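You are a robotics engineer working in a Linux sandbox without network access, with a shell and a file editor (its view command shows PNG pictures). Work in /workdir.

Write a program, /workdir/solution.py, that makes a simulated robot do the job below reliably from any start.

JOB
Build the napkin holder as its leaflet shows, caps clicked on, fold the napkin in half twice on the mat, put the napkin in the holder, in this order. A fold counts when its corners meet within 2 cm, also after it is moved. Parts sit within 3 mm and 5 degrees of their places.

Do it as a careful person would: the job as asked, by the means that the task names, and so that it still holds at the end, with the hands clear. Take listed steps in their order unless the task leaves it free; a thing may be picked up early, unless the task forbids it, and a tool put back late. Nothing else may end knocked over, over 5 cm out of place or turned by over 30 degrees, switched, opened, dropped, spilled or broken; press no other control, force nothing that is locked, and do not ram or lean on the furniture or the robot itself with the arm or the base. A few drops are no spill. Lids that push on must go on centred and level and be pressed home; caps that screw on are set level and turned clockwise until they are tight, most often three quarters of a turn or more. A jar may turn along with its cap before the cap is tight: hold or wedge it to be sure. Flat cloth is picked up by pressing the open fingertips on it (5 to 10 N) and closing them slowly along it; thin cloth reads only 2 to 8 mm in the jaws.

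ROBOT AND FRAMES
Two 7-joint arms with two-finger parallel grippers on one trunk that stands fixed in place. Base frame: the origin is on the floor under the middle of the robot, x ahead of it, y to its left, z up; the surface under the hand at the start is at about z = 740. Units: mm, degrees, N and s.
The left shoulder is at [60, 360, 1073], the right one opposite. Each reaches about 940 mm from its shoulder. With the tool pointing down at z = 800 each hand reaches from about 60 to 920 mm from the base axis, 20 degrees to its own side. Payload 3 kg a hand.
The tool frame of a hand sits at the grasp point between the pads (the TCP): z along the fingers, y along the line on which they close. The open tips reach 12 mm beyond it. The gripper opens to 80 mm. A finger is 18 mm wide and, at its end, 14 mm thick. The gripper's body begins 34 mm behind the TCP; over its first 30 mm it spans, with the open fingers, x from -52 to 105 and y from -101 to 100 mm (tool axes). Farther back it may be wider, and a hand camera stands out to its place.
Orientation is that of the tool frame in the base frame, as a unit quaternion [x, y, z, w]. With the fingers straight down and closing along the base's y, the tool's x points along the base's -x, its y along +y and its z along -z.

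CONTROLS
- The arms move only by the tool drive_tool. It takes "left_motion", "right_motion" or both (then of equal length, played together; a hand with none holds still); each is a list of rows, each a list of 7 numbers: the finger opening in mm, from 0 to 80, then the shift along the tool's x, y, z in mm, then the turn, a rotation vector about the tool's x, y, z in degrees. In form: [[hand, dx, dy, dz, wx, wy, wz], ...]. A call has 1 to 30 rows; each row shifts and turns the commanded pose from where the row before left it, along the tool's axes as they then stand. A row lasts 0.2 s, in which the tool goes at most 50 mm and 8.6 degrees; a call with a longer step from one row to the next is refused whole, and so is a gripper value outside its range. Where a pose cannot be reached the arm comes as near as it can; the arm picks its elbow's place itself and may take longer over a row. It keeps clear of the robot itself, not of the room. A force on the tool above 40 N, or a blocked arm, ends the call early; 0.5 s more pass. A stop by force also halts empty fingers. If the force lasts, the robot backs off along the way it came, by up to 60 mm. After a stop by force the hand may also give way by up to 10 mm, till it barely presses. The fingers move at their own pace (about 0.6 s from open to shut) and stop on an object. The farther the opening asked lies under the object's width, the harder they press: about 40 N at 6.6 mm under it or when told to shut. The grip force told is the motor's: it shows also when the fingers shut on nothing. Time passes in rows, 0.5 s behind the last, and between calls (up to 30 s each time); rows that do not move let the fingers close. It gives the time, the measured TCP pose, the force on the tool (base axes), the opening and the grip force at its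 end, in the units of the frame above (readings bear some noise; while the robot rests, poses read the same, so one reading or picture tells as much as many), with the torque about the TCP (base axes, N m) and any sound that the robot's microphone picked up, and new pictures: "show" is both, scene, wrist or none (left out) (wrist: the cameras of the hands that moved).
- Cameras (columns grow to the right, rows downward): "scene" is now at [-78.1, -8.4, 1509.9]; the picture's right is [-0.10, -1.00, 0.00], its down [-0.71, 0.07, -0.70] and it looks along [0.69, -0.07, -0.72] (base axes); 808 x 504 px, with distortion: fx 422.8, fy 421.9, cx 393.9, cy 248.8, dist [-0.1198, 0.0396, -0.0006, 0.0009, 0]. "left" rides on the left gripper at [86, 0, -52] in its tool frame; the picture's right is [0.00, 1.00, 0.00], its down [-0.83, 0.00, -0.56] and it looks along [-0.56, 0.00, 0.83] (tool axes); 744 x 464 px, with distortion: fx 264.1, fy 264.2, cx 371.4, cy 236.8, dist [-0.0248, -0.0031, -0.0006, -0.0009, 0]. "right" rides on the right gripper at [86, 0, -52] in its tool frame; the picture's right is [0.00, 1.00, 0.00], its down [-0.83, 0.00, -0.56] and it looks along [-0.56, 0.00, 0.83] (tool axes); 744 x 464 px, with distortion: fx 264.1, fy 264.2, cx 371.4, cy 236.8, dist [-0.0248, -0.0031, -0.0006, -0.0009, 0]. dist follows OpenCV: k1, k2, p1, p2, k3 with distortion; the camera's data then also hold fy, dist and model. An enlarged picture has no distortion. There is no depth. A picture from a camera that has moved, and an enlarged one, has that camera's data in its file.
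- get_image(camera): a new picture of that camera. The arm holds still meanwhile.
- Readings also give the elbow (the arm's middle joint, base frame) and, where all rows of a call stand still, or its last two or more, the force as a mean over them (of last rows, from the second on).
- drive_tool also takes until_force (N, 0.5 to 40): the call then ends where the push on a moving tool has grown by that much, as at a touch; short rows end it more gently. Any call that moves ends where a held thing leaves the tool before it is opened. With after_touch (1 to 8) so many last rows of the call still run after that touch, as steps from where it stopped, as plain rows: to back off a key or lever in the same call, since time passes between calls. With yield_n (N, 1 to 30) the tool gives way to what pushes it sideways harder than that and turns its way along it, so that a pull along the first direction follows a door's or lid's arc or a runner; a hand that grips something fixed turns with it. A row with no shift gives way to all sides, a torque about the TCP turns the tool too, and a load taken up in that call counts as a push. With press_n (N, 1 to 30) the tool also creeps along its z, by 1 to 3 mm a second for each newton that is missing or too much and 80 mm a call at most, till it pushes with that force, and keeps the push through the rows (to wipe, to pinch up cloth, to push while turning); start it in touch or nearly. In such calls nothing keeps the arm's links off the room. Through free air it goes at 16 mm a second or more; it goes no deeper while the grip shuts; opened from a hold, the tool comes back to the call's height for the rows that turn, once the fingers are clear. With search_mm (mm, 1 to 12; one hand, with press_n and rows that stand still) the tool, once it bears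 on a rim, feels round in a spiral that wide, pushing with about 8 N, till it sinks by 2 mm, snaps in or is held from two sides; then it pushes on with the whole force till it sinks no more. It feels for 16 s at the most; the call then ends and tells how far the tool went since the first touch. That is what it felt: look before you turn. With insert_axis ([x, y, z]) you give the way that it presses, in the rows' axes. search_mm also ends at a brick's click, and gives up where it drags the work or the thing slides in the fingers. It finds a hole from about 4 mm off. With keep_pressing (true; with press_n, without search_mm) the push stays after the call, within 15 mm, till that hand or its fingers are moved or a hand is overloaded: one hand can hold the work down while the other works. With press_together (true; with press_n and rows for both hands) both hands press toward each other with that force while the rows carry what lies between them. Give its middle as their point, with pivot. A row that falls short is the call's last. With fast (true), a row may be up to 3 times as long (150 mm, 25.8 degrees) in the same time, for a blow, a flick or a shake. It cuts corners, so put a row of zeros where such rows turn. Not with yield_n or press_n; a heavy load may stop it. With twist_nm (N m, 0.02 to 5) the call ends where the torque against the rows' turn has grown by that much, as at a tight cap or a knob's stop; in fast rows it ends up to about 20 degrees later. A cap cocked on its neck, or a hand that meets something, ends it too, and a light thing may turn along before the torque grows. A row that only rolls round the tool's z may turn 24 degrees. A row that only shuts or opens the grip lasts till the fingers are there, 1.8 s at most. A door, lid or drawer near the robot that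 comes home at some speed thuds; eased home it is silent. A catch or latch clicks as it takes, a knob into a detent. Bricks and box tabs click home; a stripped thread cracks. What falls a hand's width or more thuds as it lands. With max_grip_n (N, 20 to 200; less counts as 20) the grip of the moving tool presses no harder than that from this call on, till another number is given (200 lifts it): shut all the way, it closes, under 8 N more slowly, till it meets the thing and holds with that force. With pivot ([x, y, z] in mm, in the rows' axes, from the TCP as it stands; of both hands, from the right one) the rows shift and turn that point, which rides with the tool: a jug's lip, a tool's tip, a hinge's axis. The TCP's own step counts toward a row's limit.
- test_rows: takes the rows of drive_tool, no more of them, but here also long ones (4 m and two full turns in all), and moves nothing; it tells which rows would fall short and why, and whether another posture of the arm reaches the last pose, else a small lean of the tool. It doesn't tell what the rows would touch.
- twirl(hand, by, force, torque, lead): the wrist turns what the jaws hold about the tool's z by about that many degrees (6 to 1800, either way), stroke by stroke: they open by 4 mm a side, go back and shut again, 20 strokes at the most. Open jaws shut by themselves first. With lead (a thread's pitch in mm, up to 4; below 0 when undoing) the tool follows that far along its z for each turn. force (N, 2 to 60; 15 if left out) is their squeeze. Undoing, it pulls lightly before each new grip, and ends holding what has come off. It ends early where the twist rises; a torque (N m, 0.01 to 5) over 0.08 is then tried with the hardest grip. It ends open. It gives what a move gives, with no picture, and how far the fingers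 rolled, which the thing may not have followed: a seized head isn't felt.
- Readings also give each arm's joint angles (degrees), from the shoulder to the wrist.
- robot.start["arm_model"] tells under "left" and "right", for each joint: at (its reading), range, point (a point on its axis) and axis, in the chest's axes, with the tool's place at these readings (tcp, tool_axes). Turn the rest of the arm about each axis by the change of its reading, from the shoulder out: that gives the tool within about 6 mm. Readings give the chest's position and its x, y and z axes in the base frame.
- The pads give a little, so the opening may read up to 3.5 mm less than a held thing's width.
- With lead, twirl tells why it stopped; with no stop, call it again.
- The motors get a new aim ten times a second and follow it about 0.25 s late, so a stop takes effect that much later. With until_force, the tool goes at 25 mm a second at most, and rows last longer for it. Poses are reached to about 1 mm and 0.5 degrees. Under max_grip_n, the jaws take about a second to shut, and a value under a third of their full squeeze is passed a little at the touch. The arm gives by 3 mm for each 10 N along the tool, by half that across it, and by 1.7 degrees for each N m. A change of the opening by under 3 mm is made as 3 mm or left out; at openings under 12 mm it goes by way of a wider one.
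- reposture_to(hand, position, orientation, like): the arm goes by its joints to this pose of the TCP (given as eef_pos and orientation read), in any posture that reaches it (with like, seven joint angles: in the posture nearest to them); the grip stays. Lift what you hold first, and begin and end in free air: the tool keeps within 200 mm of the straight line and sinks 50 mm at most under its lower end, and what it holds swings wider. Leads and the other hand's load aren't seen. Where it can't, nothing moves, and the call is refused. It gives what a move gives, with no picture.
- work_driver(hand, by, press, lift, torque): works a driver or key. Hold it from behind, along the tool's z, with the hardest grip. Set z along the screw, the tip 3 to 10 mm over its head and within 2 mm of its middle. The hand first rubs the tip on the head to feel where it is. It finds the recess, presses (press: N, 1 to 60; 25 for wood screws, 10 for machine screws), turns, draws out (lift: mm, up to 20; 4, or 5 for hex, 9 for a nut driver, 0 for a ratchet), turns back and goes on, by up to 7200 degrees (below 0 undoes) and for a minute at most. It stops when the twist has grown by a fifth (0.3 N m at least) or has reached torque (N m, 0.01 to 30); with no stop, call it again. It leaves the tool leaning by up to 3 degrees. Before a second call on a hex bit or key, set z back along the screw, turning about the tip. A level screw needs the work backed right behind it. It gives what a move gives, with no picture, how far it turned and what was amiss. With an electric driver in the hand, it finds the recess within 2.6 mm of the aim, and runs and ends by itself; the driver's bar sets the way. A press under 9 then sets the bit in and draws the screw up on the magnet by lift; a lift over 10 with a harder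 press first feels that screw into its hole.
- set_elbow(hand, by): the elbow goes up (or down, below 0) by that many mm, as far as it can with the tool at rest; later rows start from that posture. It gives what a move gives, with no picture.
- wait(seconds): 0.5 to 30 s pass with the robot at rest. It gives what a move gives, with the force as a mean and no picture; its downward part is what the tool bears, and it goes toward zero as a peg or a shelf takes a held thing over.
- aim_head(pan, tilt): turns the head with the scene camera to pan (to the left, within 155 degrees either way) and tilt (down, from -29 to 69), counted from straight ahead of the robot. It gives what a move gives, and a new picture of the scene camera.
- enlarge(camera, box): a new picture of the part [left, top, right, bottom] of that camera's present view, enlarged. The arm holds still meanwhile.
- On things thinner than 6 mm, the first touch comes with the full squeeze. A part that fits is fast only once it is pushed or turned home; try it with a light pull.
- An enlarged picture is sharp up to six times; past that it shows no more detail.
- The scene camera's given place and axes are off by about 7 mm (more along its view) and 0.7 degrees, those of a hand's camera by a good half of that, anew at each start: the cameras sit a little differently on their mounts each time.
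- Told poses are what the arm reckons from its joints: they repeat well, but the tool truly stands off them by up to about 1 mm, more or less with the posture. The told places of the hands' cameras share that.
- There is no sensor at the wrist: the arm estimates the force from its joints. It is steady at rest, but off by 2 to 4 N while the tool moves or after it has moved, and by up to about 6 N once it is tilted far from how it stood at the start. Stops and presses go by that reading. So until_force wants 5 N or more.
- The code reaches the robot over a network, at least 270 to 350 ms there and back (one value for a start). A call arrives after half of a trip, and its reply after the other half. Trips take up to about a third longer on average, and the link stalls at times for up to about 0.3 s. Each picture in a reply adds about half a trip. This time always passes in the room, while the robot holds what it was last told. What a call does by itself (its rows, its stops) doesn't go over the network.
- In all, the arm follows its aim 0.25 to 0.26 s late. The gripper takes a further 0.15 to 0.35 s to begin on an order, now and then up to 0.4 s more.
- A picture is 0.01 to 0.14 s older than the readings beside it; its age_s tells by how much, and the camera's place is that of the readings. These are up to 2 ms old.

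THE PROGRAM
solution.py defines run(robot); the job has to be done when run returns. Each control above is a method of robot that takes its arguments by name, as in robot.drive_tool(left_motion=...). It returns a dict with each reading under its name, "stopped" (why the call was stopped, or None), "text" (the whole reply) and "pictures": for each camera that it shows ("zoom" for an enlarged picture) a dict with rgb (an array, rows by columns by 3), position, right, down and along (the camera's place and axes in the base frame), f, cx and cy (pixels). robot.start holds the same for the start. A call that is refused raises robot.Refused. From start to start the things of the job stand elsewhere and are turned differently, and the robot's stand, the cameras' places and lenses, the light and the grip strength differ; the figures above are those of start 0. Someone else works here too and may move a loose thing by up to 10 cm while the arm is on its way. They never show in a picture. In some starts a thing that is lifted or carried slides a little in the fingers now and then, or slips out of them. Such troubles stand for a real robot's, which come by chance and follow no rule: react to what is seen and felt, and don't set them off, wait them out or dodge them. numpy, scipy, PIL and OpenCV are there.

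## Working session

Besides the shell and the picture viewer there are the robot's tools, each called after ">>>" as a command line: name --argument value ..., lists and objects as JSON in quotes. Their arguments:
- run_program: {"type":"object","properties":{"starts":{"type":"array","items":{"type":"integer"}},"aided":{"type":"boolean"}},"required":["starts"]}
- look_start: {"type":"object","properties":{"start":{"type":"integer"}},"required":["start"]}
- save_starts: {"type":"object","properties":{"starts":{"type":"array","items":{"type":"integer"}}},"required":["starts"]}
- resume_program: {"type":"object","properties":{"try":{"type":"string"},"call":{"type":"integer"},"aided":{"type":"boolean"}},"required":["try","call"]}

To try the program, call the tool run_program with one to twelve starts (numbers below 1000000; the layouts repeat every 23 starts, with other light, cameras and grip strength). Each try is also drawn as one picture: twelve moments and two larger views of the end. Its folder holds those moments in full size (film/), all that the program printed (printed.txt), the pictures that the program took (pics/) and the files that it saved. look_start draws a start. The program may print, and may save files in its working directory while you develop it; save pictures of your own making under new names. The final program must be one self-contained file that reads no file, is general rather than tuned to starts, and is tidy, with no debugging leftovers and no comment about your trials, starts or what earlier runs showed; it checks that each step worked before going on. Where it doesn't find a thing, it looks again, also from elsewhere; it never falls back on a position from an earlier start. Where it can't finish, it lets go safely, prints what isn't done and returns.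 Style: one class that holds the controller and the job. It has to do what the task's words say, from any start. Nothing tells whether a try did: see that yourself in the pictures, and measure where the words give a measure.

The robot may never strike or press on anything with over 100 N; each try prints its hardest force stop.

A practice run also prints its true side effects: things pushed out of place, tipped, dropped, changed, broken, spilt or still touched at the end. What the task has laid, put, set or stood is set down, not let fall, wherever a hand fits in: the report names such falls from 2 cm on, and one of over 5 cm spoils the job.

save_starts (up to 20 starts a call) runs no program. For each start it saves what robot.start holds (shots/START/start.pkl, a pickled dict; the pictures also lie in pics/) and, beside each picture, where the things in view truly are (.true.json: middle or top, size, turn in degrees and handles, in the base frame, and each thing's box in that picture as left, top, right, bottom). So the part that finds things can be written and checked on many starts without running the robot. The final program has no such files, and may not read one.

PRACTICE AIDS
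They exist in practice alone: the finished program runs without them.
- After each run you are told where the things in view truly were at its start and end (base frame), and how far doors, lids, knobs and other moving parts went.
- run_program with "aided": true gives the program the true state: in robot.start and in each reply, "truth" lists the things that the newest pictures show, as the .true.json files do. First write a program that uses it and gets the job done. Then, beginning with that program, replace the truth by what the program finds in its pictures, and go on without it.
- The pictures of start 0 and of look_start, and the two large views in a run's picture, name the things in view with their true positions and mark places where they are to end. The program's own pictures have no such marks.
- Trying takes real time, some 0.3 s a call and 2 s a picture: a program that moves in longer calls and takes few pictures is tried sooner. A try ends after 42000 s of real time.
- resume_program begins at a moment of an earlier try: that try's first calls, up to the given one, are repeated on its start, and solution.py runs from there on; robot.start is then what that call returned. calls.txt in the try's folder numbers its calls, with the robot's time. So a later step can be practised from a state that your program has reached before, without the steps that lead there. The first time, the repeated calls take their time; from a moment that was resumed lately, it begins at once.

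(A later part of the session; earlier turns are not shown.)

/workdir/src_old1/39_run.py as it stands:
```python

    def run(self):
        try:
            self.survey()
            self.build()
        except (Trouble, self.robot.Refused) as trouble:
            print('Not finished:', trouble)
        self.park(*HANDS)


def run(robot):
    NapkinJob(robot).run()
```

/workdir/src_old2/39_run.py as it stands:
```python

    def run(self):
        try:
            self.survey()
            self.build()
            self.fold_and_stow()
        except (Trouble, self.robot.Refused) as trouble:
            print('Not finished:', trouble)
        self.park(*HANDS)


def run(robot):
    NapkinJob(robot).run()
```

```bash
cd /workdir && cat src/30_job.py
```

```text
# ---------------------------------------------------------------- the job

class Trouble(Exception):
    """A step didn't work."""


class Misfit(Trouble):
    """A part is still held, but doesn't sit in the fingers as it should or doesn't go in."""


class NapkinJob:
    def __init__(self, robot):
        self.robot = robot
        self.reading = dict(robot.start)
        self.grip = dict.fromkeys(HANDS, 80.0)
        self.mount = {}
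        self.cast = dict.fromkeys(HANDS + ('scene',), np.zeros(2))
        self.holder = self.leaflet = self.rack = self.fallen_cap = self.mat = self.napkin = None
        self.seated, self.capped, self.clicked = set(), set(), set()
        self.loose_panels, self.loose_caps, self.not_caps = [], [], []
        self.held, self.snaps = {}, 0
        self.folds, self.stowed = 0, False
        self.crease = self.open_side = np.zeros(3)

    # ------------------------------------------------------------ moving

    def call(self, control, **arguments):
        reply = getattr(self.robot, control)(**arguments)
        self.reading.update(reply)
        self.snaps += 'snap' in str(reply.get('heard'))
        return reply

    def pose(self, hand):
        return frame(self.reading[hand + '_eef_pos'], Rotation.from_quat(self.reading[hand + '_orientation']).as_matrix())

    def width(self, hand):
        return self.reading[hand + '_width']

    def drive(self, ways, step=40.0, opening=None, **options):
        """Moves the hands in step with each other through their lists of poses, and the jaws to `opening` meanwhile."""
        points = {hand: [way_point(hand, self.pose(hand))] for hand in ways}
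        count = 0
        for goals in zip(*ways.values()):
            legs = {hand: way_point(hand, goal) - points[hand][-1] for hand, goal in zip(ways, goals)}
            rows = 1 + int(max(max(norm(leg[:3]) / step, (abs(leg[3]) + norm(leg[4:])) / 8) for leg in legs.values()))
            for hand, leg in legs.items():
                points[hand] += [points[hand][-1] + leg * k / rows for k in range(1, rows + 1)]
            count += rows
        openings = {hand: np.linspace(self.grip[hand], self.grip[hand] if opening is None else opening, count + 1)[1:] for hand in ways}
        self.grip.update({hand: float(openings[hand][-1]) for hand in ways})
        for first in range(0, count, 30):
            motions = {hand + '_motion': motion_rows(points[hand][first:first + 31], openings[hand][first:]) for hand in ways}
            reply = self.call('drive_tool', **motions, **options)
            if reply['stopped']:
                break
        return reply

    def move(self, ways, step=40.0, tolerance=4.0, **options):
        """Like drive, but the hands have to get there. Cloth that settles in the jaws doesn't stop them."""
        for _ in range(3):
            stopped = self.drive(ways, step, **options)['stopped']
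            if stopped and (self.held or 'left the tool' not in stopped):
                raise Trouble(f'a move was stopped: {stopped}')
            misfits = np.max([[misfit(self.pose(hand), goal) for goal in way] for hand, way in ways.items()], axis=0)
            ways = {hand: way[misfits[:, 0].argmin() if stopped else -1:] for hand, way in ways.items()}
            if misfits[-1].max() < tolerance:
                return
        if np.any(misfits[-1] > (tolerance + 4, tolerance + 2)):
            raise Trouble('a hand fell short of its goal')

    def travel(self, goals, **options):
        """Takes the hands up, across and down to their goals."""
        ways = {}
        for hand, goal in goals.items():
            start = self.pose(hand)
            low = TRAVEL if norm(start[:2, 3] - goal[:2, 3]) > 30 or misfit(start, goal)[1] > 10 else 0
            ways[hand] = [raised(start, max(start[2, 3], low)), raised(goal, max(goal[2, 3], low)), goal]
        self.move(ways, **options)

    def hold_still(self, hands, rows=1, **options):
        return self.call('drive_tool', **{hand + '_motion': [[self.grip[hand]] + [0] * 6] * rows for hand in hands}, **options)

    def set_grip(self, hands, opening):
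        self.grip.update(dict.fromkeys(hands, float(opening)))
        self.hold_still(hands, 2)

    def rise(self, hands, z=HOVER):
        """Draws the hands straight up, slowly at first."""
        low = [hand for hand in hands if self.pose(hand)[2, 3] < z - 5]
        if low:
            self.move({hand: [raised(self.pose(hand), z)] for hand in low}, step=15)

    def swing_elbow(self, hand, swing):
        """Gives the arm a posture with the upper arm turned outward by about this angle; the tool ends where it is."""
        angles, pose = self.reading[hand + '_joint angles'], self.pose(hand)
        if angles[1] < 0 or not -20 < angles[2] - swing < 40:
            inward = -SIDE[hand] * bearing(pose[:3, 3] - shoulder(hand))
            like = (inward - 0.7 * swing, 35, swing, angles[3], -0.6 * swing, angles[5], twist(hand, pose) - 45 + 0.4 * swing)
            with contextlib.suppress(self.robot.Refused):
                self.call('reposture_to', hand=hand, position=self.reading[hand + '_eef_pos'],
                          orientation=self.reading[hand + '_orientation'], like=[float(angle) for angle in like])

    def park(self, *hands):
        rests = {hand: tool((480, 700 * SIDE[hand], 1020), 0) for hand in hands}
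        away = {hand: rest for hand, rest in rests.items() if misfit(self.pose(hand), rest)[0] > 20}
        if away:
            self.travel(away)
        for hand in away:
            self.swing_elbow(hand, 15)

    def make_room_for(self, hand):
        self.park(*(other for other in HANDS if other != hand))

    # ------------------------------------------------------------ looking

    def look(self, camera):
        picture = self.call('get_image', camera=camera)['pictures'][camera]
        tint = tints(picture['rgb'])
        self.cast[camera] = colour_cast(tint, self.cast[camera])
        tint[..., :2] -= self.cast[camera]
        view = dict(picture, tint=tint, smooth=cv2.GaussianBlur(np.float32(picture['rgb']), (0, 0), 0.6),
                    camera=nudged(camera_pose(picture), self.mount.get(camera, np.zeros(6))),
                    covered=np.zeros(tint.shape[:2], np.float32))
        if camera == 'scene':
            return view
        view.update(tool=self.pose(camera), opening=self.width(camera))
        view = masked(view, moved_boxes(view['tool'], grown(hand_boxes(0)[6:7], 4)))
        view['body'] = view['covered']
        return masked(view, moved_boxes(view['tool'], grown(finger_boxes(view['opening']), 4)))

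    def views(self, hand, point, yaw=0.0, heights=(930, 1060)):
        """Views of a place from above, then from higher up and from either side."""
        self.make_room_for(hand)
        for aside, z in [(0, z) for z in heights] + [(130, heights[-1]), (-130, heights[-1])]:
            place = at(point, z) + spin(yaw) @ (0.3 * (865 - z), aside, 0)
            self.travel({hand: within_reach(hand, tool(place, yaw))})
            yield self.look(hand)

    def overviews(self):
        """Views of the table from the head, with the hands out of the way."""
        self.park(*HANDS)
        for pan, tilt in ((0, 47), (-22, 50), (22, 50), (0, 60)):
            self.call('aim_head', pan=pan, tilt=tilt)
            yield self.look('scene')

    def track_holder(self, view, spans=(8, 8, 2, 0.4)):
        """The holder's pose in this view if it is about where it was, else None."""
        pose, support = track(view, holder_outline(self.seated, self.capped), self.holder, spans, tilt=0.3)
        if support < 0.72:
            return None
        self.holder = levelled(pose, TABLE)
        return frame(pose[:3, 3], self.holder[:3, :3])

    def spot_holder(self, view):
        """Takes the holder's rough place from a view that shows it anywhere."""
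        rough = find_holder(view)
        if rough is not None:
            before = 0 if self.holder is None else yaw_of(self.holder)
            self.holder = frame(rough[:3, 3], spin(before + wrap(yaw_of(rough) - before, 90)))
        return rough is not None

    def measure_holder(self, hand):
        """Looks at the holder from above; the first time, this also calibrates the hand's camera."""
        self.make_room_for(hand)
        for attempt in range(5):
            if self.holder is None or attempt in (2, 4):
                if not any(self.spot_holder(view) for view in self.overviews()):
                    break
            yaw = wrap(yaw_of(self.holder), 90)
            view = next(self.views(hand, self.holder[:3, 3], yaw, heights=(930 if attempt != 1 else 1000,)))
            if hand in self.mount and self.track_holder(view, (8, 8, 2, 2)) is not None:
                return view
            if not self.spot_holder(view):
                continue
            if hand in self.mount:
                if self.track_holder(view, (20, 20, 2, 4)) is not None:
                    return view
                continue
            mount, pose, support = calibrate(view, self.holder, holder_outline(self.seated, self.capped))
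            if support > 0.75 and norm(pose[:2, 3] - view['tool'][:2, 3]) < 180:
                self.mount[hand], self.holder = mount, levelled(pose, TABLE)
                return dict(view, camera=nudged(view['camera'], mount))
        raise Trouble("the holder isn't found")

    def built_boxes(self):
        """The holder with what is on it so far."""
        parts = [panel_box(slot_frame(side)) for side in self.seated] + [cap_box(cap_frame(k)) for k in self.capped]
        return moved_boxes(self.holder, holder_boxes() + parts)

    def obstacles(self, but=None, above=TABLE):
        """Points on everything over this height that the hands have to keep clear of."""
        boxes = self.built_boxes()
        boxes += [panel_box(pose) for _, pose in self.loose_panels if pose is not but]
        boxes += [cap_box(pose) for pose in self.loose_caps if pose is not but]
        if self.leaflet is not None:
            boxes.append(box(self.leaflet @ frame((-3, 0, 0), turn((0, 27, 0))), (0, 1), (-500, 400), (0, 200)))
        points = surface_points(boxes)
        return points[points[:, 2] > above + 1]

    def ground(self, place):
        """The point on the table or on the holder's floor at this place."""
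        return at(place, TABLE + FLOOR * (np.abs(apply(inverse(self.holder), place)[:2]).max() < BASE_HALF))

    def survey(self):
        """Finds the holder, which way its grain runs, and the leaflet that stands behind it."""
        for hand in HANDS:
            view = self.measure_holder(hand)
        if not grain_runs_along_x(view, self.holder):
            self.holder = self.holder @ frame((0, 0, 0), spin(90))
        self.see_caps()

    def see_panels(self, view):
        """Lists the panels that stand in the rack, as this view shows them."""
        view = masked(view, grown(self.built_boxes(), 3))
        found = []
        for colour in ('blue', 'white'):
            for rough in find_panels(view, colour, view['tool'][:2, 3], 260)[:5]:
                pose, support = track(view, panel_outline(), rough, (8, 3, 1, 2))
                if support > 0.85 and panel_colour(view, pose) == colour:
                    found.append((colour, levelled(pose, TABLE + RACK_FLOOR)))
        self.loose_panels = found

    def panels_in_rack(self, colour, wanted):
        """Looks till it sees so many panels of this colour in the rack, and for the rack too if need be."""
        for attempt in range(2):
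            if self.rack is None or attempt:
                near = self.holder[:2, 3] - (0, 200)
                spotted = (find_panels(masked(view, grown(self.built_boxes(), 25)), colour, near, (250, 300))
                           for view in self.overviews())
                self.rack = next((poses[0][:3, 3] for poses in spotted if poses), at(near, TABLE))
            for view in self.views('right', self.rack, heights=(910, 1000)):
                self.see_panels(view)
                panels = [pose for name, pose in self.loose_panels if name == colour]
                if len(panels) >= wanted:
                    self.rack = np.mean([pose[:3, 3] for _, pose in self.loose_panels], axis=0)
                    return panels
        return panels

    def search(self):
        """For each of several places near the holder: the place, and views of it from all round."""
        for shift in ((0, -60, 0), (0, -260, 0), (-170, -100, 0), (0, 140, 0), (170, -100, 0)):
            place = self.holder[:3, 3] + shift
            yaws = bearing(place - shoulder('right')) + vec(-70, 45, 160)
            yield place, [next(self.views('right', place, yaw, heights=(1030,))) for yaw in yaws]

    def find_stray(self, colour):
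        """The pose of a panel that is neither in the rack nor in its slots."""
        known = grown(self.built_boxes()[1:] + [panel_box(pose) for _, pose in self.loose_panels], 2)
        panels = (find_fallen_panel([masked(view, known) for view in views], colour, place) for place, views in self.search())
        return next((panel for panel in panels if panel is not None), None)

    def caps_in(self, view, middle, half, fallen=False):
        """The caps that stand on the table or on the holder's floor in this part of a view,
        and if asked those that lie on their side."""
        view = masked(view, grown(self.built_boxes()[1:], 1))
        guesses = [(cap_outline, np.eye(4), 0, 0)] + [(lying_cap_outline, ON_ITS_SIDE, yaw, 15) for yaw in range(0, 360 * fallen, 30)]
        found = []
        for rough in find_caps(view, middle, half):
            fits = []
            for outline, posture, yaw, span in guesses:
                pose, support = track(view, outline, frame(self.ground(rough), spin(yaw)), (6, 6, 0.3, span))
                fits.append((support - 0.05 * bool(span), levelled(pose, self.ground(pose[:3, 3])[2]) @ posture))
            support, pose = max(fits, key=lambda pair: pair[0])
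            if all(norm(rough[:2] - place[:2]) > 15 for place in self.not_caps):
                found.append((support + stands_out_white(view, pose), pose))
        return distinct([pose for score, pose in sorted(found, key=lambda pair: -pair[0]) if score > 1.62], 15)

    def see_caps(self):
        """Lists the loose caps, and notes where the leaflet stands."""
        middle, wanted = self.holder[:3, 3] + (130, 0, 0), 4 - len(self.capped)
        self.loose_caps = []
        for view in self.views('right', middle, heights=(950, 1040)):
            leaflet = find_leaflet(view, middle)
            self.leaflet = self.leaflet if leaflet is None else leaflet
            self.loose_caps = distinct(self.loose_caps + self.caps_in(view, middle[:2] - (50, 0), (280, 400)), 15)[:wanted]
            if len(self.loose_caps) == wanted and self.leaflet is not None:
                break
        if not self.loose_caps:
            caps = (cap for place, views in self.search() for view in views for cap in self.caps_in(view, place[:2], 240, fallen=True))
            self.loose_caps = [frame(self.ground(apply(cap, (0, 0, CAP_HIGH / 2)))) for cap in itertools.islice(caps, 1)]

    # ------------------------------------------------------------ handling parts

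    def pick(self, hand, part, locate, grasp, opening, widths):
        """Takes the part that stands at this pose. `locate(view, pose)` gives its pose in a close view,
        `grasp` is the tool's pose on the part, and `widths` what the jaws should then read."""
        self.make_room_for(hand)
        self.grip[hand] = float(opening)
        for _ in range(4):
            self.travel({hand: raised(part @ grasp, HOVER)})
            part = locate(self.look(hand), part)
            if misfit(self.pose(hand), raised(part @ grasp, HOVER))[0] < 6:
                break
        else:
            raise Trouble("the part doesn't stay where it is")
        goal = part @ grasp
        self.move({hand: [raised(goal, 822)]}, step=10, tolerance=1.5)
        self.move({hand: [goal]}, step=10, tolerance=1.5, until_force=9)
        self.take(hand, part, widths)
        self.rise([hand], 850)

    def take(self, hand, part, widths):
        """Shuts the jaws on the part at this pose, which should read between these widths."""
        opening, held = self.grip[hand], inverse(self.pose(hand)) @ part
        self.set_grip([hand], 0)
        if not widths[0] < self.width(hand) < widths[1]:
            self.set_grip([hand], opening)
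            raise Trouble('the jaws missed the part')
        self.held[hand] = held

    def set_down(self, hand):
        """Lowers the held part till it bears on the middle of the holder's floor, askew to the walls. Returns its pose."""
        self.rise([hand], TRAVEL)
        grasp = inverse(self.held[hand])
        stances = [frame((0, 0, FLOOR), spin(side + skew)) @ grasp for side in range(0, 360, 90) for skew in (-25, 25)]
        stance = min(stances, key=lambda pose: strain(hand, self.holder @ pose) + misfit(self.pose(hand), self.holder @ pose)[1] / 100)
        for _ in range(3):
            goal = self.holder @ stance
            self.travel({hand: shifted(goal, (0, 0, 100))})
            if self.track_holder(self.look(hand), (8, 8, 2, 2)) is None:
                self.measure_holder(hand)
            if misfit(goal, self.holder @ stance)[0] < 10:
                break
        self.move({hand: [shifted(goal, (0, 0, 45))]}, step=15)
        self.drive({hand: [shifted(goal, (0, 0, -8))]}, step=3, until_force=10)
        return goal @ self.held[hand]

    def line_up(self, hand, shape, above, locate_held=None):
        """Brings the held part to the pose `above` on the holder, by pictures that show both.
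        Returns the holder's pose as the last picture shows it."""
        hover = 30
        for _ in range(10):
            self.travel({hand: shifted(self.holder @ above, (0, 0, hover)) @ inverse(self.held[hand])}, step=40 if hover else 12)
            view = self.look(hand)
            if locate_held:
                self.held[hand] = inverse(view['tool']) @ locate_held(view, view['tool'] @ self.held[hand])
            view = masked(view, grown([shape(view['tool'] @ self.held[hand])], 1))
            holder = self.track_holder(view) if hover else self.track_holder(view, (2.5, 2.5, 1, 0.2))
            if holder is None:
                self.rise([hand], TRAVEL)
                self.measure_holder(hand)
                hover = 30
            elif hover:
                hover = 0
            else:
                return holder
        raise Misfit("the part can't be lined up with the holder")

    def settle(self, hand, goal, tolerance):
        """Corrects the tool till it stands this close to the goal, sideways."""
        for _ in range(6):
            if norm(self.pose(hand)[:2, 3] - goal[:2, 3]) < tolerance:
                break
            self.drive({hand: [goal]}, step=10)

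    def loosen(self, hand, opening):
        """Takes the load off the tool, then opens the jaws."""
        for _ in range(4):
            push = self.reading[hand + '_contact_force'][2]
            if push < 5:
                break
            self.drive({hand: [shifted(self.pose(hand), (0, 0, 0.3 * push))]}, step=2)
        self.set_grip([hand], opening)
        del self.held[hand]

    def let_go(self, hand):
        self.loosen(hand, self.width(hand) + 14)
        self.rise([hand], 850)

    def free_hands(self):
        """Sets down whatever the hands still hold, and lifts them clear."""
        for hand in list(self.held):
            try:
                if self.width(hand) > 3:
                    self.set_down(hand)
                    self.let_go(hand)
            except Trouble as trouble:
                print(trouble)
        self.held.clear()
        holding = list(filter(self.holds_cloth, HANDS))
        if holding:
            self.drive({hand: [raised(self.pose(hand), TABLE + 24)] for hand in holding}, step=12, until_force=10)
            self.set_grip(holding, 36)
        self.rise(HANDS, TRAVEL)

    def persist(self, step, done, tries):
        """Repeats a step till it is done."""
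        for _ in range(tries):
            if done():
                return
            try:
                step()
            except (Trouble, self.robot.Refused) as trouble:
                print(trouble)
                self.free_hands()
        if not done():
            raise Trouble('a step failed again and again')
```

```bash
cd /workdir && cat src/32_build.py src/39_run.py
```

```text
    # ------------------------------------------------------------ building the holder

    def plan_panel(self, panels, sides):
        """The hand, panel, grasp and seat that leave the most room."""
        options = []
        for panel in panels:
            obstacles = self.obstacles(but=panel, above=panel[2, 3])
            for hand, lean in itertools.product(HANDS, (0, 12, -12)):
                grasp = tool((-19, 0, 32), 0, lean)

                def cost(pose):
                    effort = strain(hand, pose @ grasp)
                    return effort + crowding(pose @ grasp, 16, obstacles) / 10 if effort < np.inf else effort
                source = min((panel @ end for end in ENDS), key=cost)
                side, seat = min(((side, slot_frame(side) @ end) for side in sides for end in ENDS),
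                                 key=lambda pair: cost(self.holder @ pair[1]))
                total = cost(source) + cost(self.holder @ seat) + abs(lean) / 2
                options.append((total, hand, source, grasp, side, seat))
        total, *best = min(options, key=lambda option: option[0])
        if total == np.inf:
            raise Trouble('no panel can be brought to its slots')
        return best

    def slot_in(self, hand, seat):
        """Rolls the panel so that one bottom edge leads, slides that edge into both slots, rights the panel and
        lowers it. The loose holder gives way to the panel and so lines up with it."""
        inward = np.sign(apply(inverse(self.holder @ seat), shoulder(hand))[1])
        edge = frame((0, inward * PANEL_THICK / 2, 0))

        def entering(along, aside, depth, roll):
            lead = frame((along, inward * aside, POST_TOP - FLOOR - depth), turn((-inward * roll, 0, 0)))
            return seat @ lead @ inverse(edge)

        def locate_held(view, pose):
            pose, support = track(dict(view, covered=view['body']), panel_outline(whole=True), pose, (1.2, 0.8, 1, 0.4), tilt=0.4)
            if support < 0.55:
                raise Misfit('the panel has shifted in the fingers')
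            return pose

        above = entering(0, 0.8, -9, 15)
        holder = self.line_up(hand, panel_box, above, locate_held)
        grasp = inverse(self.held[hand])
        self.settle(hand, holder @ above @ grasp, 0.7)
        stages = [(0, 0.8, -2, 15), (0, 0.8, 2.2, 15), (3, 0.8, 2.6, 15), (3, 0.8, 2.6, 15), (-3, 0.8, 3, 15), (-3, 0.8, 3, 15),
                  (-1.5, 3, 3.6, 15), (-1.5, 5, 4.2, 15), (-1.5, 5, 4.5, 10), (-1.5, 4.5, 7, 4), (-1.5, 4.5, 12, 0)]
        self.move({hand: [holder @ entering(*stage) @ grasp for stage in stages]}, step=1.5, tolerance=10)
        home = (holder @ seat @ grasp)[2, 3]
        self.drive({hand: [raised(self.pose(hand), home - 1.5)]}, step=4, until_force=10)
        if self.pose(hand)[2, 3] > home + 2:
            raise Misfit("the panel doesn't go into its slots")

    def regrip_panel(self, hand, grasp):
        """Stands the held panel on the holder's floor, which levels it, and takes it anew."""
        self.held[hand] = inverse(grasp)
        panel = self.set_down(hand)
        self.loosen(hand, 14)
        self.move({hand: [panel @ grasp]}, step=3)
        view = self.look(hand)
        panel, support = track(dict(view, covered=view['body']), panel_outline(whole=True), panel, (10, 2, 0.5, 1))
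        panel = levelled(panel, TABLE + FLOOR)
        if support > 0.55:
            self.move({hand: [panel @ grasp]}, step=3, tolerance=1.5)
        self.take(hand, panel, (3, 8))
        self.rise([hand], 850)

    def plan_stray(self, panel):
        """The hand, the panel's pose and the grasp with which to take a fallen panel:
        by its faces if it still stands on edge, else by its long edges near one end."""
        obstacles, options = self.obstacles(above=apply(panel, [(-PANEL_HALF, 0, 0), (PANEL_HALF, 0, 0)])[:, 2].min()), []
        grasps = [(0, 18, tool((-x, 0, 32), 0)) for x in (19, 50, -20)]
        grasps += [(5, 54, tool((x, face * 9.5, PANEL_HIGH / 2), 180, 90, -90 * face)) for x in (80, 60, 40) for face in (1, -1)]
        for hand, end, (effort, opening, grasp) in itertools.product(HANDS, ENDS, grasps):
            pose = panel @ end @ grasp
            lean = norm(yaw_and_lean(pose)[1])
            if lean < 50:
                effort += (lean / 20) ** 2 + strain(hand, pose) + crowding(pose, opening, obstacles) / 3
                options.append((effort, hand, panel @ end, grasp, opening))
        effort, *best = min(options, key=lambda option: option[0], default=(np.inf,))
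        if effort == np.inf:
            raise Trouble("the hands can't get at the fallen panel")
        return best

    def hand_over(self, giver, taker):
        """Passes a panel that one hand holds by its long edges to the other hand, which takes it by its faces."""
        given = inverse(self.held[giver])
        grasp = tool((given[0, 3] - 100, 0, 32), 0)
        stances = [frame((x, 0, 930), spin(yaw) @ turn((45 * np.sign(given[1, 3]), 0, 0))) for x in (480, 540) for yaw in range(0, 360, 20)]
        panel = min((pose for pose in stances if SIDE[giver] * (pose @ given)[1, 2] < -0.6),
                    key=lambda pose: strain(giver, pose @ given) + strain(taker, pose @ grasp))
        self.grip[taker] = 36.0
        self.travel({giver: panel @ given}, step=25)
        self.travel({taker: panel @ grasp @ frame((0, 0, -170))})
        self.move({taker: [panel @ grasp @ frame((0, 0, -40))]}, step=20)
        self.move({taker: [panel @ grasp]}, step=8, until_force=12)
        self.take(taker, panel, (3, 8))
        self.set_grip([giver], 60)
        del self.held[giver]
        self.move({giver: [self.pose(giver) @ frame((0, 0, -170))]}, step=15)
        self.park(giver)

    def stand_up(self, panel):
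        """Takes a fallen panel and stands it on the holder's floor, unless it stands already. Returns its pose."""
        ground = self.ground(panel[:3, 3])
        if panel[2, 2] > 0.996 and abs(panel[2, 3] - ground[2]) < 5:
            return levelled(panel, ground[2])
        hand, panel, grasp, opening = self.plan_stray(panel)
        flat, goal = opening > PANEL_HIGH, panel @ grasp
        self.make_room_for(hand)
        self.grip[hand] = float(opening)
        self.travel({hand: goal @ frame((0, 0, -70))})
        self.move({hand: [goal @ frame((0, 0, -20))]}, step=10, tolerance=2)
        self.drive({hand: [goal @ frame((0, 0, 3 * flat))]}, step=2, until_force=7)
        self.take(hand, panel, (35, 42) if flat else (3, 8))
        self.rise([hand], TRAVEL)
        if flat:
            giver, hand = sorted(HANDS, key=lambda other: other != hand)
            self.hand_over(giver, hand)
        panel = self.set_down(hand)
        self.let_go(hand)
        return panel

    def fit_panel(self, colour, sides):
        def locate(view, pose):
            found, support = track(view, panel_outline(), pose, (6, 4, 0.5, 1.5))
            if support < 0.8 or panel_colour(view, found) != colour:
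                raise Trouble(f"the {colour} panel isn't where it was")
            return levelled(found, pose[2, 3])

        self.measure_holder('right')
        panels = self.panels_in_rack(colour, len(sides))
        stray = self.find_stray(colour) if len(panels) < len(sides) else None
        if stray is not None:
            panels = [self.stand_up(stray)]
        if not panels:
            raise Trouble(f'no {colour} panel is found')
        hand, source, grasp, side, seat = self.plan_panel(panels, sides)
        self.pick(hand, source, locate, grasp, 18, (3, 8))
        for attempt in itertools.count():
            try:
                self.slot_in(hand, seat)
                break
            except Misfit:
                if attempt == 3:
                    raise
                self.regrip_panel(hand, grasp)
        self.let_go(hand)
        self.seated.add(side)

    def plan_cap(self):
        """The hand, cap, grasp, corner and seat to go on with. Caps that are hard to get at go first, and so do the
        near posts. The seat is None if the cap has to go by way of the holder's floor, for another hand or grasp."""
        styles = list(itertools.product(HANDS, (0, 12, -12, 18, -18, 24, -24), (0, 3)))

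        def ways_at(place, obstacles):
            ways, obstacles = {}, obstacles[norm(obstacles - place) < 260]
            for hand, lean, higher in styles:
                grasp = tool((0, 0, 14.3 + abs(lean) / 9 + higher), 0, lean)
                poses = (frame(place, spin(yaw)) for yaw in range(-180, 180, 10))
                efforts = [(strain(hand, pose @ grasp) + abs(twist(hand, pose @ grasp) - 45) / 200, pose) for pose in poses]
                cost, pose = cheapest(efforts, lambda pose: crowding(pose @ grasp, 34, obstacles), enough=36)
                if pose is not None:
                    ways[hand, lean, higher] = (cost + abs(lean) / 8 + higher / 2, pose, grasp)
            return ways

        picks = [ways_at(cap[:3, 3], self.obstacles(but=cap, above=cap[2, 3])) for cap in self.loose_caps]
        options = []
        for corner in set(range(4)) - self.capped:
            post = (self.holder @ cap_frame(corner))[:3, 3]
            for placing, (effort, seat, _) in ways_at(post, self.obstacles(above=TABLE + PEG_TOP)).items():
                for ways in filter(None, picks):
                    hardness = min(20, *(way[0] for way in ways.values()))
                    options += [(cost + effort + 80 * (taking != placing) + 0.03 * post[0] - 1.5 * hardness,
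                                 taking[0], source, grasp, corner, inverse(self.holder) @ seat if taking == placing else None)
                                for taking, (cost, source, grasp) in ways.items()]
        if not options:
            raise Trouble('no cap can be brought to a post')
        return min(options, key=lambda option: option[0])[1:]

    def locate_cap(self, view, pose):
        """The cap's pose in a close view, which also tells whether it has fallen over."""
        middle = apply(pose, (0, 0, CAP_HIGH / 2))
        caps = self.caps_in(view, middle[:2], 30, fallen=True)
        if not caps:
            self.not_caps.append(middle)
            raise Trouble("the cap isn't where it was")
        cap = min(caps, key=lambda cap: norm(cap[:3, 3] - pose[:3, 3]))
        if cap[:3, 2] @ pose[:3, 2] < 0.9:
            self.fallen_cap = cap if cap[2, 2] < 0.5 else None
            raise Trouble("the cap isn't turned as it seemed to be")
        return cap if cap[2, 2] < 0.5 else frame(cap[:3, 3], pose[:3, :3])

    def stand_cap_up(self):
        """Takes the fallen cap with the fingers leaning toward its open end, leans them the other way and sets it down
        in front of the holder, where it tips onto its rim. They can lean farther where that lifts the camera."""
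        cap, self.fallen_cap = self.fallen_cap, None
        lying, options = cap @ inverse(ON_ITS_SIDE), []
        self.loose_caps = [other for other in self.loose_caps if norm(other[:2, 3] - lying[:2, 3]) > 15]
        obstacles = self.obstacles(above=lying[2, 3])
        for hand, (yaw, most, back) in itertools.product(HANDS, ((0, 44, 28), (180, 28, 44))):
            for lean in range(most, -30, -8):
                pose = lying @ tool((-4.5, 0, CAP_RADIUS), yaw, lean, 180) @ frame((0, 0, -3.5 - abs(lean) / 8))
                options.append((strain(hand, pose) + crowding(pose, 34, obstacles) + ((90 - lean - back) / 12) ** 2, hand, pose, yaw, back))
        cost, hand, pose, yaw, back = min(options, key=lambda option: option[0])
        if cost == np.inf:
            raise Trouble("the hands can't get at the fallen cap")
        self.pick(hand, cap, self.locate_cap, inverse(cap) @ pose, 34, (17, 24))
        place, obstacles = vec(max(self.holder[0, 3] - 215, TABLE_FRONT + 45), self.holder[1, 3], TABLE + 18), self.obstacles()
        goal = min((tool(place, yaw + toward, back, toward) for toward in range(0, 360, 20)),
                   key=lambda pose: strain(hand, pose) + crowding(pose, 36, obstacles))
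        self.travel({hand: shifted(goal, (0, 0, 25))})
        self.drive({hand: [shifted(goal, (0, 0, -6))]}, step=3, until_force=8)
        self.let_go(hand)

    def fit_cap(self):
        if self.fallen_cap is not None:
            return self.stand_cap_up()
        self.measure_holder('right')
        self.see_caps()
        if not self.loose_caps:
            self.not_caps.clear()
        hand, source, grasp, corner, seat = self.plan_cap()
        self.pick(hand, source, self.locate_cap, grasp, 34, (17, 24))
        self.held[hand][1, 3] = 0
        if seat is None:
            return self.free_hands()
        snaps = self.snaps
        self.set_on_peg(hand, seat)
        self.let_go(hand)
        self.capped.add(corner)
        if self.snaps > snaps:
            self.clicked.add(corner)

    def set_on_peg(self, hand, seat):
        """Lowers the held cap over the peg with a light push. If it bears on the peg's top, it feels round in a spiral."""
        above, grasp = seat @ frame((0, 0, 13)), inverse(self.held[hand])
        for _ in range(3):
            holder = self.line_up(hand, cap_box, above)
            self.settle(hand, holder @ above @ grasp, 0.7)
            home = (holder @ seat @ grasp)[2, 3]
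            for radius in (2.5, 4.5, None):
                self.drive({hand: [raised(self.pose(hand), home - 1.5)]}, step=1.5, until_force=7)
                touch = self.pose(hand)
                if touch[2, 3] < home + 3.5:
                    return
                if radius:
                    turns = np.arange(0, radius, 0.09)
                    self.drive({hand: [shifted(touch, heading(400 * t) * t - (0, 0, 1.8)) for t in turns]}, step=5)
            self.rise([hand], 850)
        raise Misfit("the cap doesn't go over its peg")

    def click_on(self):
        """Presses on the top of a cap that sits on its peg, with the shut fingertips, till it clicks."""
        corner, snaps = min(self.capped - self.clicked), self.snaps
        hand = min(HANDS, key=lambda hand: norm((self.holder @ cap_frame(corner))[:3, 3] - shoulder(hand)) + 60 * SIDE[hand])
        self.make_room_for(hand)
        self.grip[hand] = 0.0
        for force in (27, 35, 37):
            top = apply(self.holder @ cap_frame(corner), (0, 0, CAP_HIGH))
            obstacles = self.obstacles(above=top[2])
            poses = (leaning(hand, top, yaw) @ frame((0, 0, -12)) for yaw in range(-180, 180, 30))
            touching = min(poses, key=lambda pose: norm(yaw_and_lean(pose)[1]) + strain(hand, pose) + crowding(pose, 0, obstacles))
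            self.travel({hand: shifted(touching, (0, 0, 30))})
            if self.track_holder(self.look(hand)) is None or norm(apply(self.holder @ cap_frame(corner), (0, 0, CAP_HIGH)) - top) > 5:
                self.measure_holder(hand)
                continue
            touching = shifted(touching, apply(self.holder @ cap_frame(corner), (0, 0, CAP_HIGH)) - top)
            push = unit(touching[:3, 2] + (0, 0, -1))
            self.move({hand: [shifted(touching, (0, 0, 8))]}, step=8, tolerance=1.5)
            self.drive({hand: [touching, shifted(touching, push * (0.5 * force + 1))]}, step=1.2, until_force=force)
            self.rise([hand], 850)
            if self.snaps > snaps:
                return self.clicked.add(corner)
        raise Trouble("the cap doesn't click on")

    def build(self):
        for colour, sides in (('blue', {1, 3}), ('white', {0, 2})):
            self.persist(lambda: self.fit_panel(colour, sides - self.seated), lambda: sides <= self.seated, 12)
        self.persist(lambda: self.click_on() if self.capped - self.clicked else self.fit_cap(), lambda: len(self.clicked) == 4, 24)

    # ------------------------------------------------------------ the whole job

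    def left_to_do(self):
        counts = ((4 - len(self.seated), 'panel(s) to slot in'), (4 - len(self.clicked), 'cap(s) to click on'),
                  (2 - self.folds, 'fold(s) to make'), (1 - self.stowed, 'napkin to lay in the holder'))
        return ', '.join(f'{count} {what}' for count, what in counts if count)

    def run(self):
        try:
            self.persist(self.survey, lambda: len(self.mount) == 2, 3)
            self.build()
            self.fold_and_stow()
        except (Trouble, self.robot.Refused) as trouble:
            print(trouble)
        try:
            self.free_hands()
            self.park(*HANDS)
        except (Trouble, self.robot.Refused) as trouble:
            print(trouble)
        print(f'Not done: {self.left_to_do()}.' if self.left_to_do() else 'Done.')


def run(robot):
    NapkinJob(robot).run()
```

```bash
cd /workdir && cat src/34_napkin.py
```

```text
    # ------------------------------------------------------------ the napkin

    def see_napkin(self):
        """Measures the napkin's corners from above, and the first time also the mat."""
        for attempt in range(2):
            if self.napkin is None or attempt:
                spotted = (find_napkin(masked(view, grown(self.built_boxes(), 15)), (600, 200), (340, 480)) for view in self.overviews())
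                self.napkin = next((found[0] for found in spotted if found), self.napkin)
            if self.napkin is None:
                break
            middle = self.napkin.mean(0)
            for view in self.views('left', middle - (40, 0, 0), heights=(1070,)):
                view = masked(view, grown(self.built_boxes(), 3))
                self.mat = find_mat(view) if self.mat is None else self.mat
                found = find_napkin(view, middle[:2], 330)
                if found and self.mat is not None:
                    self.napkin = found[0]
                    return found[1]
        raise Trouble("the napkin isn't found")

    def sheets(self):
        """For each way to face the napkin: a frame in its middle with y along a mid line, and its half sizes."""
        for k in range(4):
            a, b, c, d = np.roll(self.napkin, k, 0)
            along, across = (b + c - a - d) / 2, (c + d - a - b) / 2
            yield frame(self.napkin.mean(0), spin(bearing(across) - 90)), norm(along) / 2, norm(across) / 2

    def insets(self, sheet, open_inset):
        """How far inside the sheet's sides each hand takes it."""
        return {hand: open_inset if SIDE[hand] * sheet[:3, 1] @ self.open_side > 0.7 else INSET for hand in HANDS}

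    def grip_on(self, sheet, width, open_inset=OPEN_INSET):
        """The frame between the hands on the sheet's y axis, and half their distance."""
        left, right = (width - inset for inset in self.insets(sheet, open_inset).values())
        return sheet @ frame((0, (left - right) / 2, 0)), (left + right) / 2

    def room_for_cloth(self, outline):
        """How far an outline on the table keeps from the holder and from the table's rim."""
        points = (outline + (np.roll(outline, -1, 0) - outline) * np.linspace(0, 1, 7)[:-1, None, None]).reshape(-1, 3)
        holder = np.abs(apply(inverse(self.holder), points)[:, :2]).max(1).min() - BASE_HALF
        return min(holder, outline[:, 0].min() - TABLE_FRONT, self.mat[1, 3] + MAT_HALF + 100 - outline[:, 1].max())

    def plan_press(self, hand, spots, motions, obstacles):
        """The cost and pose for a hand to press on one of these spots, the first being best, and follow the motions."""
        options = []
        for (rank, spot), lean, yaw in itertools.product(enumerate(spots), (0, 10, 20, 28), range(-180, 180, 30)):
            pose = tool(at(spot, TABLE + 14 + 0.4 * lean), yaw, lean, bearing(spot - shoulder(hand)))
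            effort = max(strain(hand, motion @ pose) for motion in (motions[0], motions[-1]))
            options.append((rank + lean / 5 + effort / 5 + abs(twist(hand, motions[len(motions) // 2] @ pose)) / 100, pose))
        return cheapest(options, lambda pose: max(crowding(motion @ pose, 20, obstacles) + strain(hand, motion @ pose) / 50
                                                  for motion in motions), enough=4)

    def plan_pinch(self):
        """Where to pinch the next crease, and how to slide the napkin first if the hands can't get at it.
        Returns the crease's frame, half its length, and the hands' ways for sliding or None."""
        obstacles, options = self.obstacles(), []
        room = min(self.room_for_cloth(self.napkin), 12) - 2
        for sheet, length, width in self.sheets():
            for angle in range(-100, 101, 10):
                yaw = wrap(yaw_of(sheet) + angle)
                if width > 1.5 * length or abs(yaw) > 45:
                    continue
                for dx, dy in itertools.product(range(-300, 61, 20), range(-120, 121, 20)):
                    distance = pair_distance(frame(sheet[:3, 3] + (dx, dy, 0), spin(yaw)), width - INSET)
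                    effort = 3 + abs(angle) / 15 + np.hypot(dx, dy) / 60 + (max(0, distance - 735) / 15) ** 2
                    if distance < (765 if any((angle, dx, dy)) else 785):
                        options.append(((yaw / 25) ** 2 + effort * any((angle, dx, dy)),
                                        dict(sheet=sheet, length=length, width=width, angle=angle, shift=vec(dx, dy, 0))))

        def extra_cost(option):
            sheet, length, width = option['sheet'], option['length'], option['width']
            motions = slide(sheet[:3, 3], option['shift'], option['angle'])
            grip, half = self.grip_on(sheet, width)
            cost = pair_cost(hand_pair(motions[-1] @ grip, half, 13), 50, obstacles)
            if cost == np.inf or not (option['angle'] or option['shift'].any()):
                return cost
            if any(self.room_for_cloth(apply(motion, self.napkin)) < room for motion in motions):
                return np.inf
            option['ways'] = {}
            for hand in HANDS:
                if self.folds:
                    end = np.sign(sheet[1, 0]) * SIDE[hand]
                    spots = [(end * (length - inset), 0, 0) for inset in (30, 55)]
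                else:
                    spots = [(back - length, SIDE[hand] * (width - inset), 0) for back in (25, 65) for inset in (25, 55, 85)]
                effort, pose = self.plan_press(hand, apply(sheet, spots), motions, obstacles)
                if pose is None:
                    return np.inf
                cost, option['ways'][hand] = cost + effort, [motion @ pose for motion in motions]
            return cost + max(arms_cost(dict(zip(HANDS, poses))) for poses in zip(*option['ways'].values()))

        _, option = cheapest(options, extra_cost, enough=6)
        if option is None:
            corner, middle = min(self.napkin, key=lambda corner: corner[0]), self.napkin.mean(0)
            motions = slide(middle, vec(min(380 - corner[0], -20), np.clip(self.mat[1, 3] + 30 - middle[1], -80, 80), 0), 0)
            _, pose = self.plan_press('left', [corner + 40 * unit(middle - corner)], motions, obstacles)
            if pose is None or corner[0] < 340:
                raise Trouble("the hands can't get at the napkin")
            return None, None, {'left': [motion @ pose for motion in motions]}
        return option['sheet'], option['width'], option.get('ways')

    def hover_over_napkin(self, poses, opening):
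        """Brings the hands over these poses. Returns whether the napkin still lies where it was measured."""
        self.grip = dict.fromkeys(HANDS, float(opening))
        if len(poses) > 1:
            apart = poses['left'][:3, 3] - poses['right'][:3, 3]
            spread = unit(apart) * max(0, 150 - norm(apart) / 2)
            self.travel({hand: within_reach(hand, raised(shifted(pose, SIDE[hand] * spread), TRAVEL)) for hand, pose in poses.items()})
            for hand in HANDS:
                self.swing_elbow(hand, 50)
            self.move({hand: [raised(pose, HOVER + 15)] for hand, pose in poses.items()})
        else:
            self.travel({hand: raised(pose, HOVER + 15) for hand, pose in poses.items()})
        others = {hand: moved_boxes(self.pose(other), hand_boxes(opening)) for hand, other in zip(HANDS, HANDS[::-1])}
        return all(napkin_lies_at(masked(self.look(hand), grown(self.built_boxes() + others[hand], 5)), self.napkin) for hand in poses)

    def drag(self, ways):
        """Slides the napkin with the fingertips pressed on it."""
        if not self.hover_over_napkin({hand: way[0] for hand, way in ways.items()}, 20):
            return
        self.move({hand: [shifted(way[0], (0, 0, 25)), shifted(way[0], (0, 0, 3))] for hand, way in ways.items()}, step=20)
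        self.hold_still(ways, 5, press_n=4)
        self.drive({hand: [raised(pose, self.pose(hand)[2, 3]) for pose in way[1:]] for hand, way in ways.items()}, step=20, press_n=4)
        motion = ways['left'][-1] @ inverse(ways['left'][0])
        self.napkin = apply(motion, self.napkin)
        self.crease, self.open_side = motion[:3, :3] @ self.crease, motion[:3, :3] @ self.open_side
        self.rise(HANDS, 860)

    def plan_stow(self, half):
        """Where to release the napkin in the holder, to which side of the hands it is to lie, and their path."""
        obstacles, options = self.obstacles(above=TABLE + FLOOR + 9), []
        square = frame(at(self.holder[:3, 3], TABLE + FLOOR), spin(wrap(yaw_of(self.holder), 90)))
        for way, aside, lowest in itertools.product((1, -1), range(-8, 9, 4), range(16, 53, 4)):
            release = square @ frame((-way * 60, aside, 0))
            path = [(ahead, max(height, lowest)) for ahead, height in HOLDER_PATH]
            options.append((lowest + (max(0, pair_distance(release, half) - 740) / 15) ** 2, (release, way, path)))
        _, option = cheapest(options, lambda option: path_cost(*option, half, obstacles), enough=40)
        if option is None:
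            raise Trouble("the hands can't reach into the holder")
        return option

    def plan_lay(self, half):
        """Where on the mat to release the folded napkin, and to which side of the hands it is to lie."""
        obstacles, options = self.obstacles(), []
        for way, yaw in itertools.product((1, -1), range(-50, 51, 10)):
            later = (yaw / 30) ** 2 if self.folds else ((abs(yaw) - 25) / 9) ** 2 + 100 * (way > 0)
            for x, y in itertools.product(range(-130, 131, 10), repeat=2):
                release = frame(apply(self.mat, (x, y, 0)), spin(yaw)) @ frame((-way * sum(SPAN) / 2, 0, 0))
                overhang = np.abs(apply(inverse(self.mat), cloth_outline(release, way, half))[:, :2]).max() - MAT_HALF
                distance = pair_distance(release, half)
                if overhang < 25 and (distance < 790 or not self.folds):
                    cost = (max(0, overhang + 8) / 6) ** 2 + (max(0, distance - 740) / 15) ** 2 + distance / 200
                    cost += (max(0, pair_distance(release, half, way * MAT_PATH[0][0]) - 760) / 40) ** 2
                    options.append((later + cost, (release, way)))

        def extra_cost(option):
            room = self.room_for_cloth(cloth_outline(*option, half, MAT_PATH[0][0]))
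            if room < 12:
                return np.inf
            return path_cost(*option, MAT_PATH, half, obstacles) + (max(0, 35 - room) / 10) ** 2

        _, option = cheapest(options, extra_cost, enough=30)
        if option is None:
            raise Trouble('there is no room on the mat')
        return option

    def move_pair(self, stations, half, **options):
        """Takes both hands through stations of (frame on the table, ahead, height)."""
        pairs = [hand_pair(grip, half, height, ahead) for grip, ahead, height in stations]
        self.move({hand: [pair[hand] for pair in pairs] for hand in HANDS}, **options)

    def fit_to_edges(self, grip, half, open_inset, way=0):
        """Corrects the hands' places by a close look from each at the napkin's side under the fingers, and at
        the crease too if the napkin lies to one side (`way`) of it."""
        self.move_pair([(grip, 0, 46)], half, step=20)
        places = []
        for hand, inset in self.insets(grip, open_inset).items():
            view, place = masked(self.look(hand), grown(self.built_boxes(), 2)), grip @ frame((0, SIDE[hand] * half, 0))
            sides = [edge_offset(view, place @ frame((ahead, SIDE[hand] * inset, 0), spin(90 * SIDE[hand])), 19)
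                     for ahead in ([way * 32] if way else [-27, 27])]
            crease = edge_offset(view, place @ frame((-way * CREASE_DEPTH, -SIDE[hand] * 10, 0), spin(90 + 90 * way)), 16) if way else 0
            if crease is None or None in sides:
                raise Trouble("the napkin's edge isn't where it was")
            places.append(apply(place, (-way * crease, SIDE[hand] * min(sides), 0)))
        left, right = places
        return frame((left + right) / 2, spin(bearing(left - right) - 90)), norm(left - right) / 2

    def gather(self, opening):
        """Moves the jaws slowly to this opening while the fingertips press on the cloth."""
        for _ in range(3):
            ramps = {hand: np.linspace(self.grip[hand], opening, 1 + max(1, round(abs(self.grip[hand] - opening) / 4.2))) for hand in HANDS}
            count = max(map(len, ramps.values()))
            rows = {hand + '_motion': [[float(w)] + [0] * 6 for w in np.pad(ramp, (2, count + 1 - len(ramp)), 'edge')] for hand, ramp in ramps.items()}
            stopped = self.call('drive_tool', **rows, press_n=7, keep_pressing=True)['stopped']
            self.grip = {hand: float(np.clip(self.width(hand), opening, 80) if stopped else opening) for hand in HANDS}
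            if not stopped:
                return
        raise Trouble("the jaws don't gather the cloth")

    def pinch_up(self, grip, half):
        """Raises a ridge along the napkin's mid line with both hands, and takes it.
        A ridge of two layers is taken anew by its faces, which keeps the layers even."""
        self.move_pair([(grip, 0, 20)], half, step=20, tolerance=2.5)
        self.move_pair([(grip, 0, 16)], half, step=5, tolerance=2.5)
        self.hold_still(HANDS, 4, press_n=7, keep_pressing=True)
        self.gather(26)
        if not self.folds:
            self.gather(0)
            if min(map(self.width, HANDS)) < 1:
                self.gather(50)
                raise Trouble("the jaws don't hold the napkin")
            return grip, half
        hand = self.hand_on_open_side(grip)
        if room_under_arch(self.look(hand)) < 8:
            self.gather(50)
            raise Trouble("the napkin's lower layer doesn't rise")
        self.gather(16)
        self.move_pair([(grip, 0, 24)], half, step=8)
        self.set_grip(HANDS, 30)
        inward = (OPEN_INSET - AT_EDGE) / 2
        grip, half = grip @ frame((0, -SIDE[hand] * inward, 0)), half - inward
        self.clamp(grip, half)
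        return grip, half

    def clamp(self, grip, half):
        """Lowers the open jaws round a ridge or crease, clear of the table, shuts them slowly on its faces and
        lifts it a little. On the open side they have to read four layers, and keep them."""
        wide, hand = int(self.grip['left']), self.hand_on_open_side(grip)
        for height in (18, 16.5, 18):
            self.move_pair([(grip, 0, 23)], half, step=8)
            self.move_pair([(grip, 0, height)], half, step=4)
            rows = [[opening] + [0] * 6 for opening in (*range(wide - 6, 11, -6), 2, 2, 2)]
            self.call('drive_tool', left_motion=rows, right_motion=rows)
            self.grip, taken = dict.fromkeys(HANDS, 2.0), self.width(hand)
            self.move_pair([(grip, 0, 36)], half, step=8)
            if all(map(self.holds_cloth, HANDS)) and max(3.1, taken - 0.9) < self.width(hand) < 7:
                return
            self.move_pair([(grip, 0, 21)], half, step=4)
            self.set_grip(HANDS, wide)
        raise Trouble("the jaws don't hold all the layers")

    def holds_cloth(self, hand):
        return self.grip[hand] < 3 and self.width(hand) > 1 and self.reading[hand + '_finger_force'] > 1.2

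    def hand_on_open_side(self, grip):
        return max(HANDS, key=lambda hand: SIDE[hand] * grip[:3, 1] @ self.open_side)

    def take_crease(self):
        """Takes the last crease, which bulges up from the mat, with both hands."""
        sheet, length, width = max((s for s in self.sheets() if s[0][0, 0] > 0), key=lambda s: abs(s[0][:3, 0] @ self.crease))
        way = -np.sign(sheet[:3, 0] @ self.crease)
        grip, half = self.grip_on(sheet @ frame((-way * (length - CREASE_DEPTH), 0, 0)), width)
        if not self.hover_over_napkin(hand_pair(grip, half, 0), 42):
            raise Trouble("the napkin isn't where it was")
        grip, half = self.fit_to_edges(grip, half, OPEN_INSET, way)
        self.clamp(grip, half)
        return grip, half

    def lay_cloth(self, grip, half, release, way, path):
        """Lifts the held napkin till it hangs free, carries it over, lays it down along the path and opens the jaws."""
        stations = [(release, way * ahead, height) for ahead, height in path]
        height = 255 if self.folds == 2 else 205
        self.move_pair([(grip, 0, 110), (grip, 0, height)], half, step=15, tolerance=6)
        start = release @ frame((stations[0][1], 0, 0))
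        motions = slide(grip[:3, 3], at(start[:3, 3] - grip[:3, 3], 0), wrap(yaw_of(start) - yaw_of(grip)))
        self.move_pair([(motion @ grip, 0, height) for motion in motions[1:]] + stations[:1], half, step=18)
        self.hold_still(HANDS, 3)
        self.move_pair([station for station in stations[1:] if abs(station[1]) > 25], half, step=12)
        self.move_pair([station for station in stations[1:] if abs(station[1]) <= 25], half, step=6)
        self.set_grip(HANDS, 30)
        self.open_side = release[:3, :3] @ grip[:3, :3].T @ self.open_side
        self.napkin, self.crease = cloth_outline(release, way, half), -way * release[:3, 0]

    def fold(self):
        for _ in range(6):
            self.see_napkin()
            sheet, width, ways = self.plan_pinch()
            if ways:
                self.drag(ways)
            elif self.hover_over_napkin(hand_pair(*self.grip_on(sheet, width, AT_EDGE), 0), 50):
                break
        else:
            raise Trouble("the napkin can't be brought within reach")
        release, way = self.plan_lay(self.grip_on(sheet, width)[1])
        grip, half = self.pinch_up(*self.fit_to_edges(*self.grip_on(sheet, width, AT_EDGE), AT_EDGE))
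        self.lay_cloth(grip, half, release, way, MAT_PATH)
        self.folds += 1
        if self.folds == 1:
            self.open_side = -self.crease
        self.rise(HANDS, 870)

    def stow(self):
        """Takes the folded napkin by its last crease and lays it into the holder."""
        self.measure_holder('right')
        self.see_napkin()
        grip, half = self.take_crease()
        self.lay_cloth(grip, half, *self.plan_stow(half))
        self.stowed = True
        self.rise(HANDS, 870)

    def fold_and_stow(self):
        self.persist(self.fold, lambda: self.folds == 2, 8)
        self.persist(self.stow, lambda: self.stowed, 4)
```

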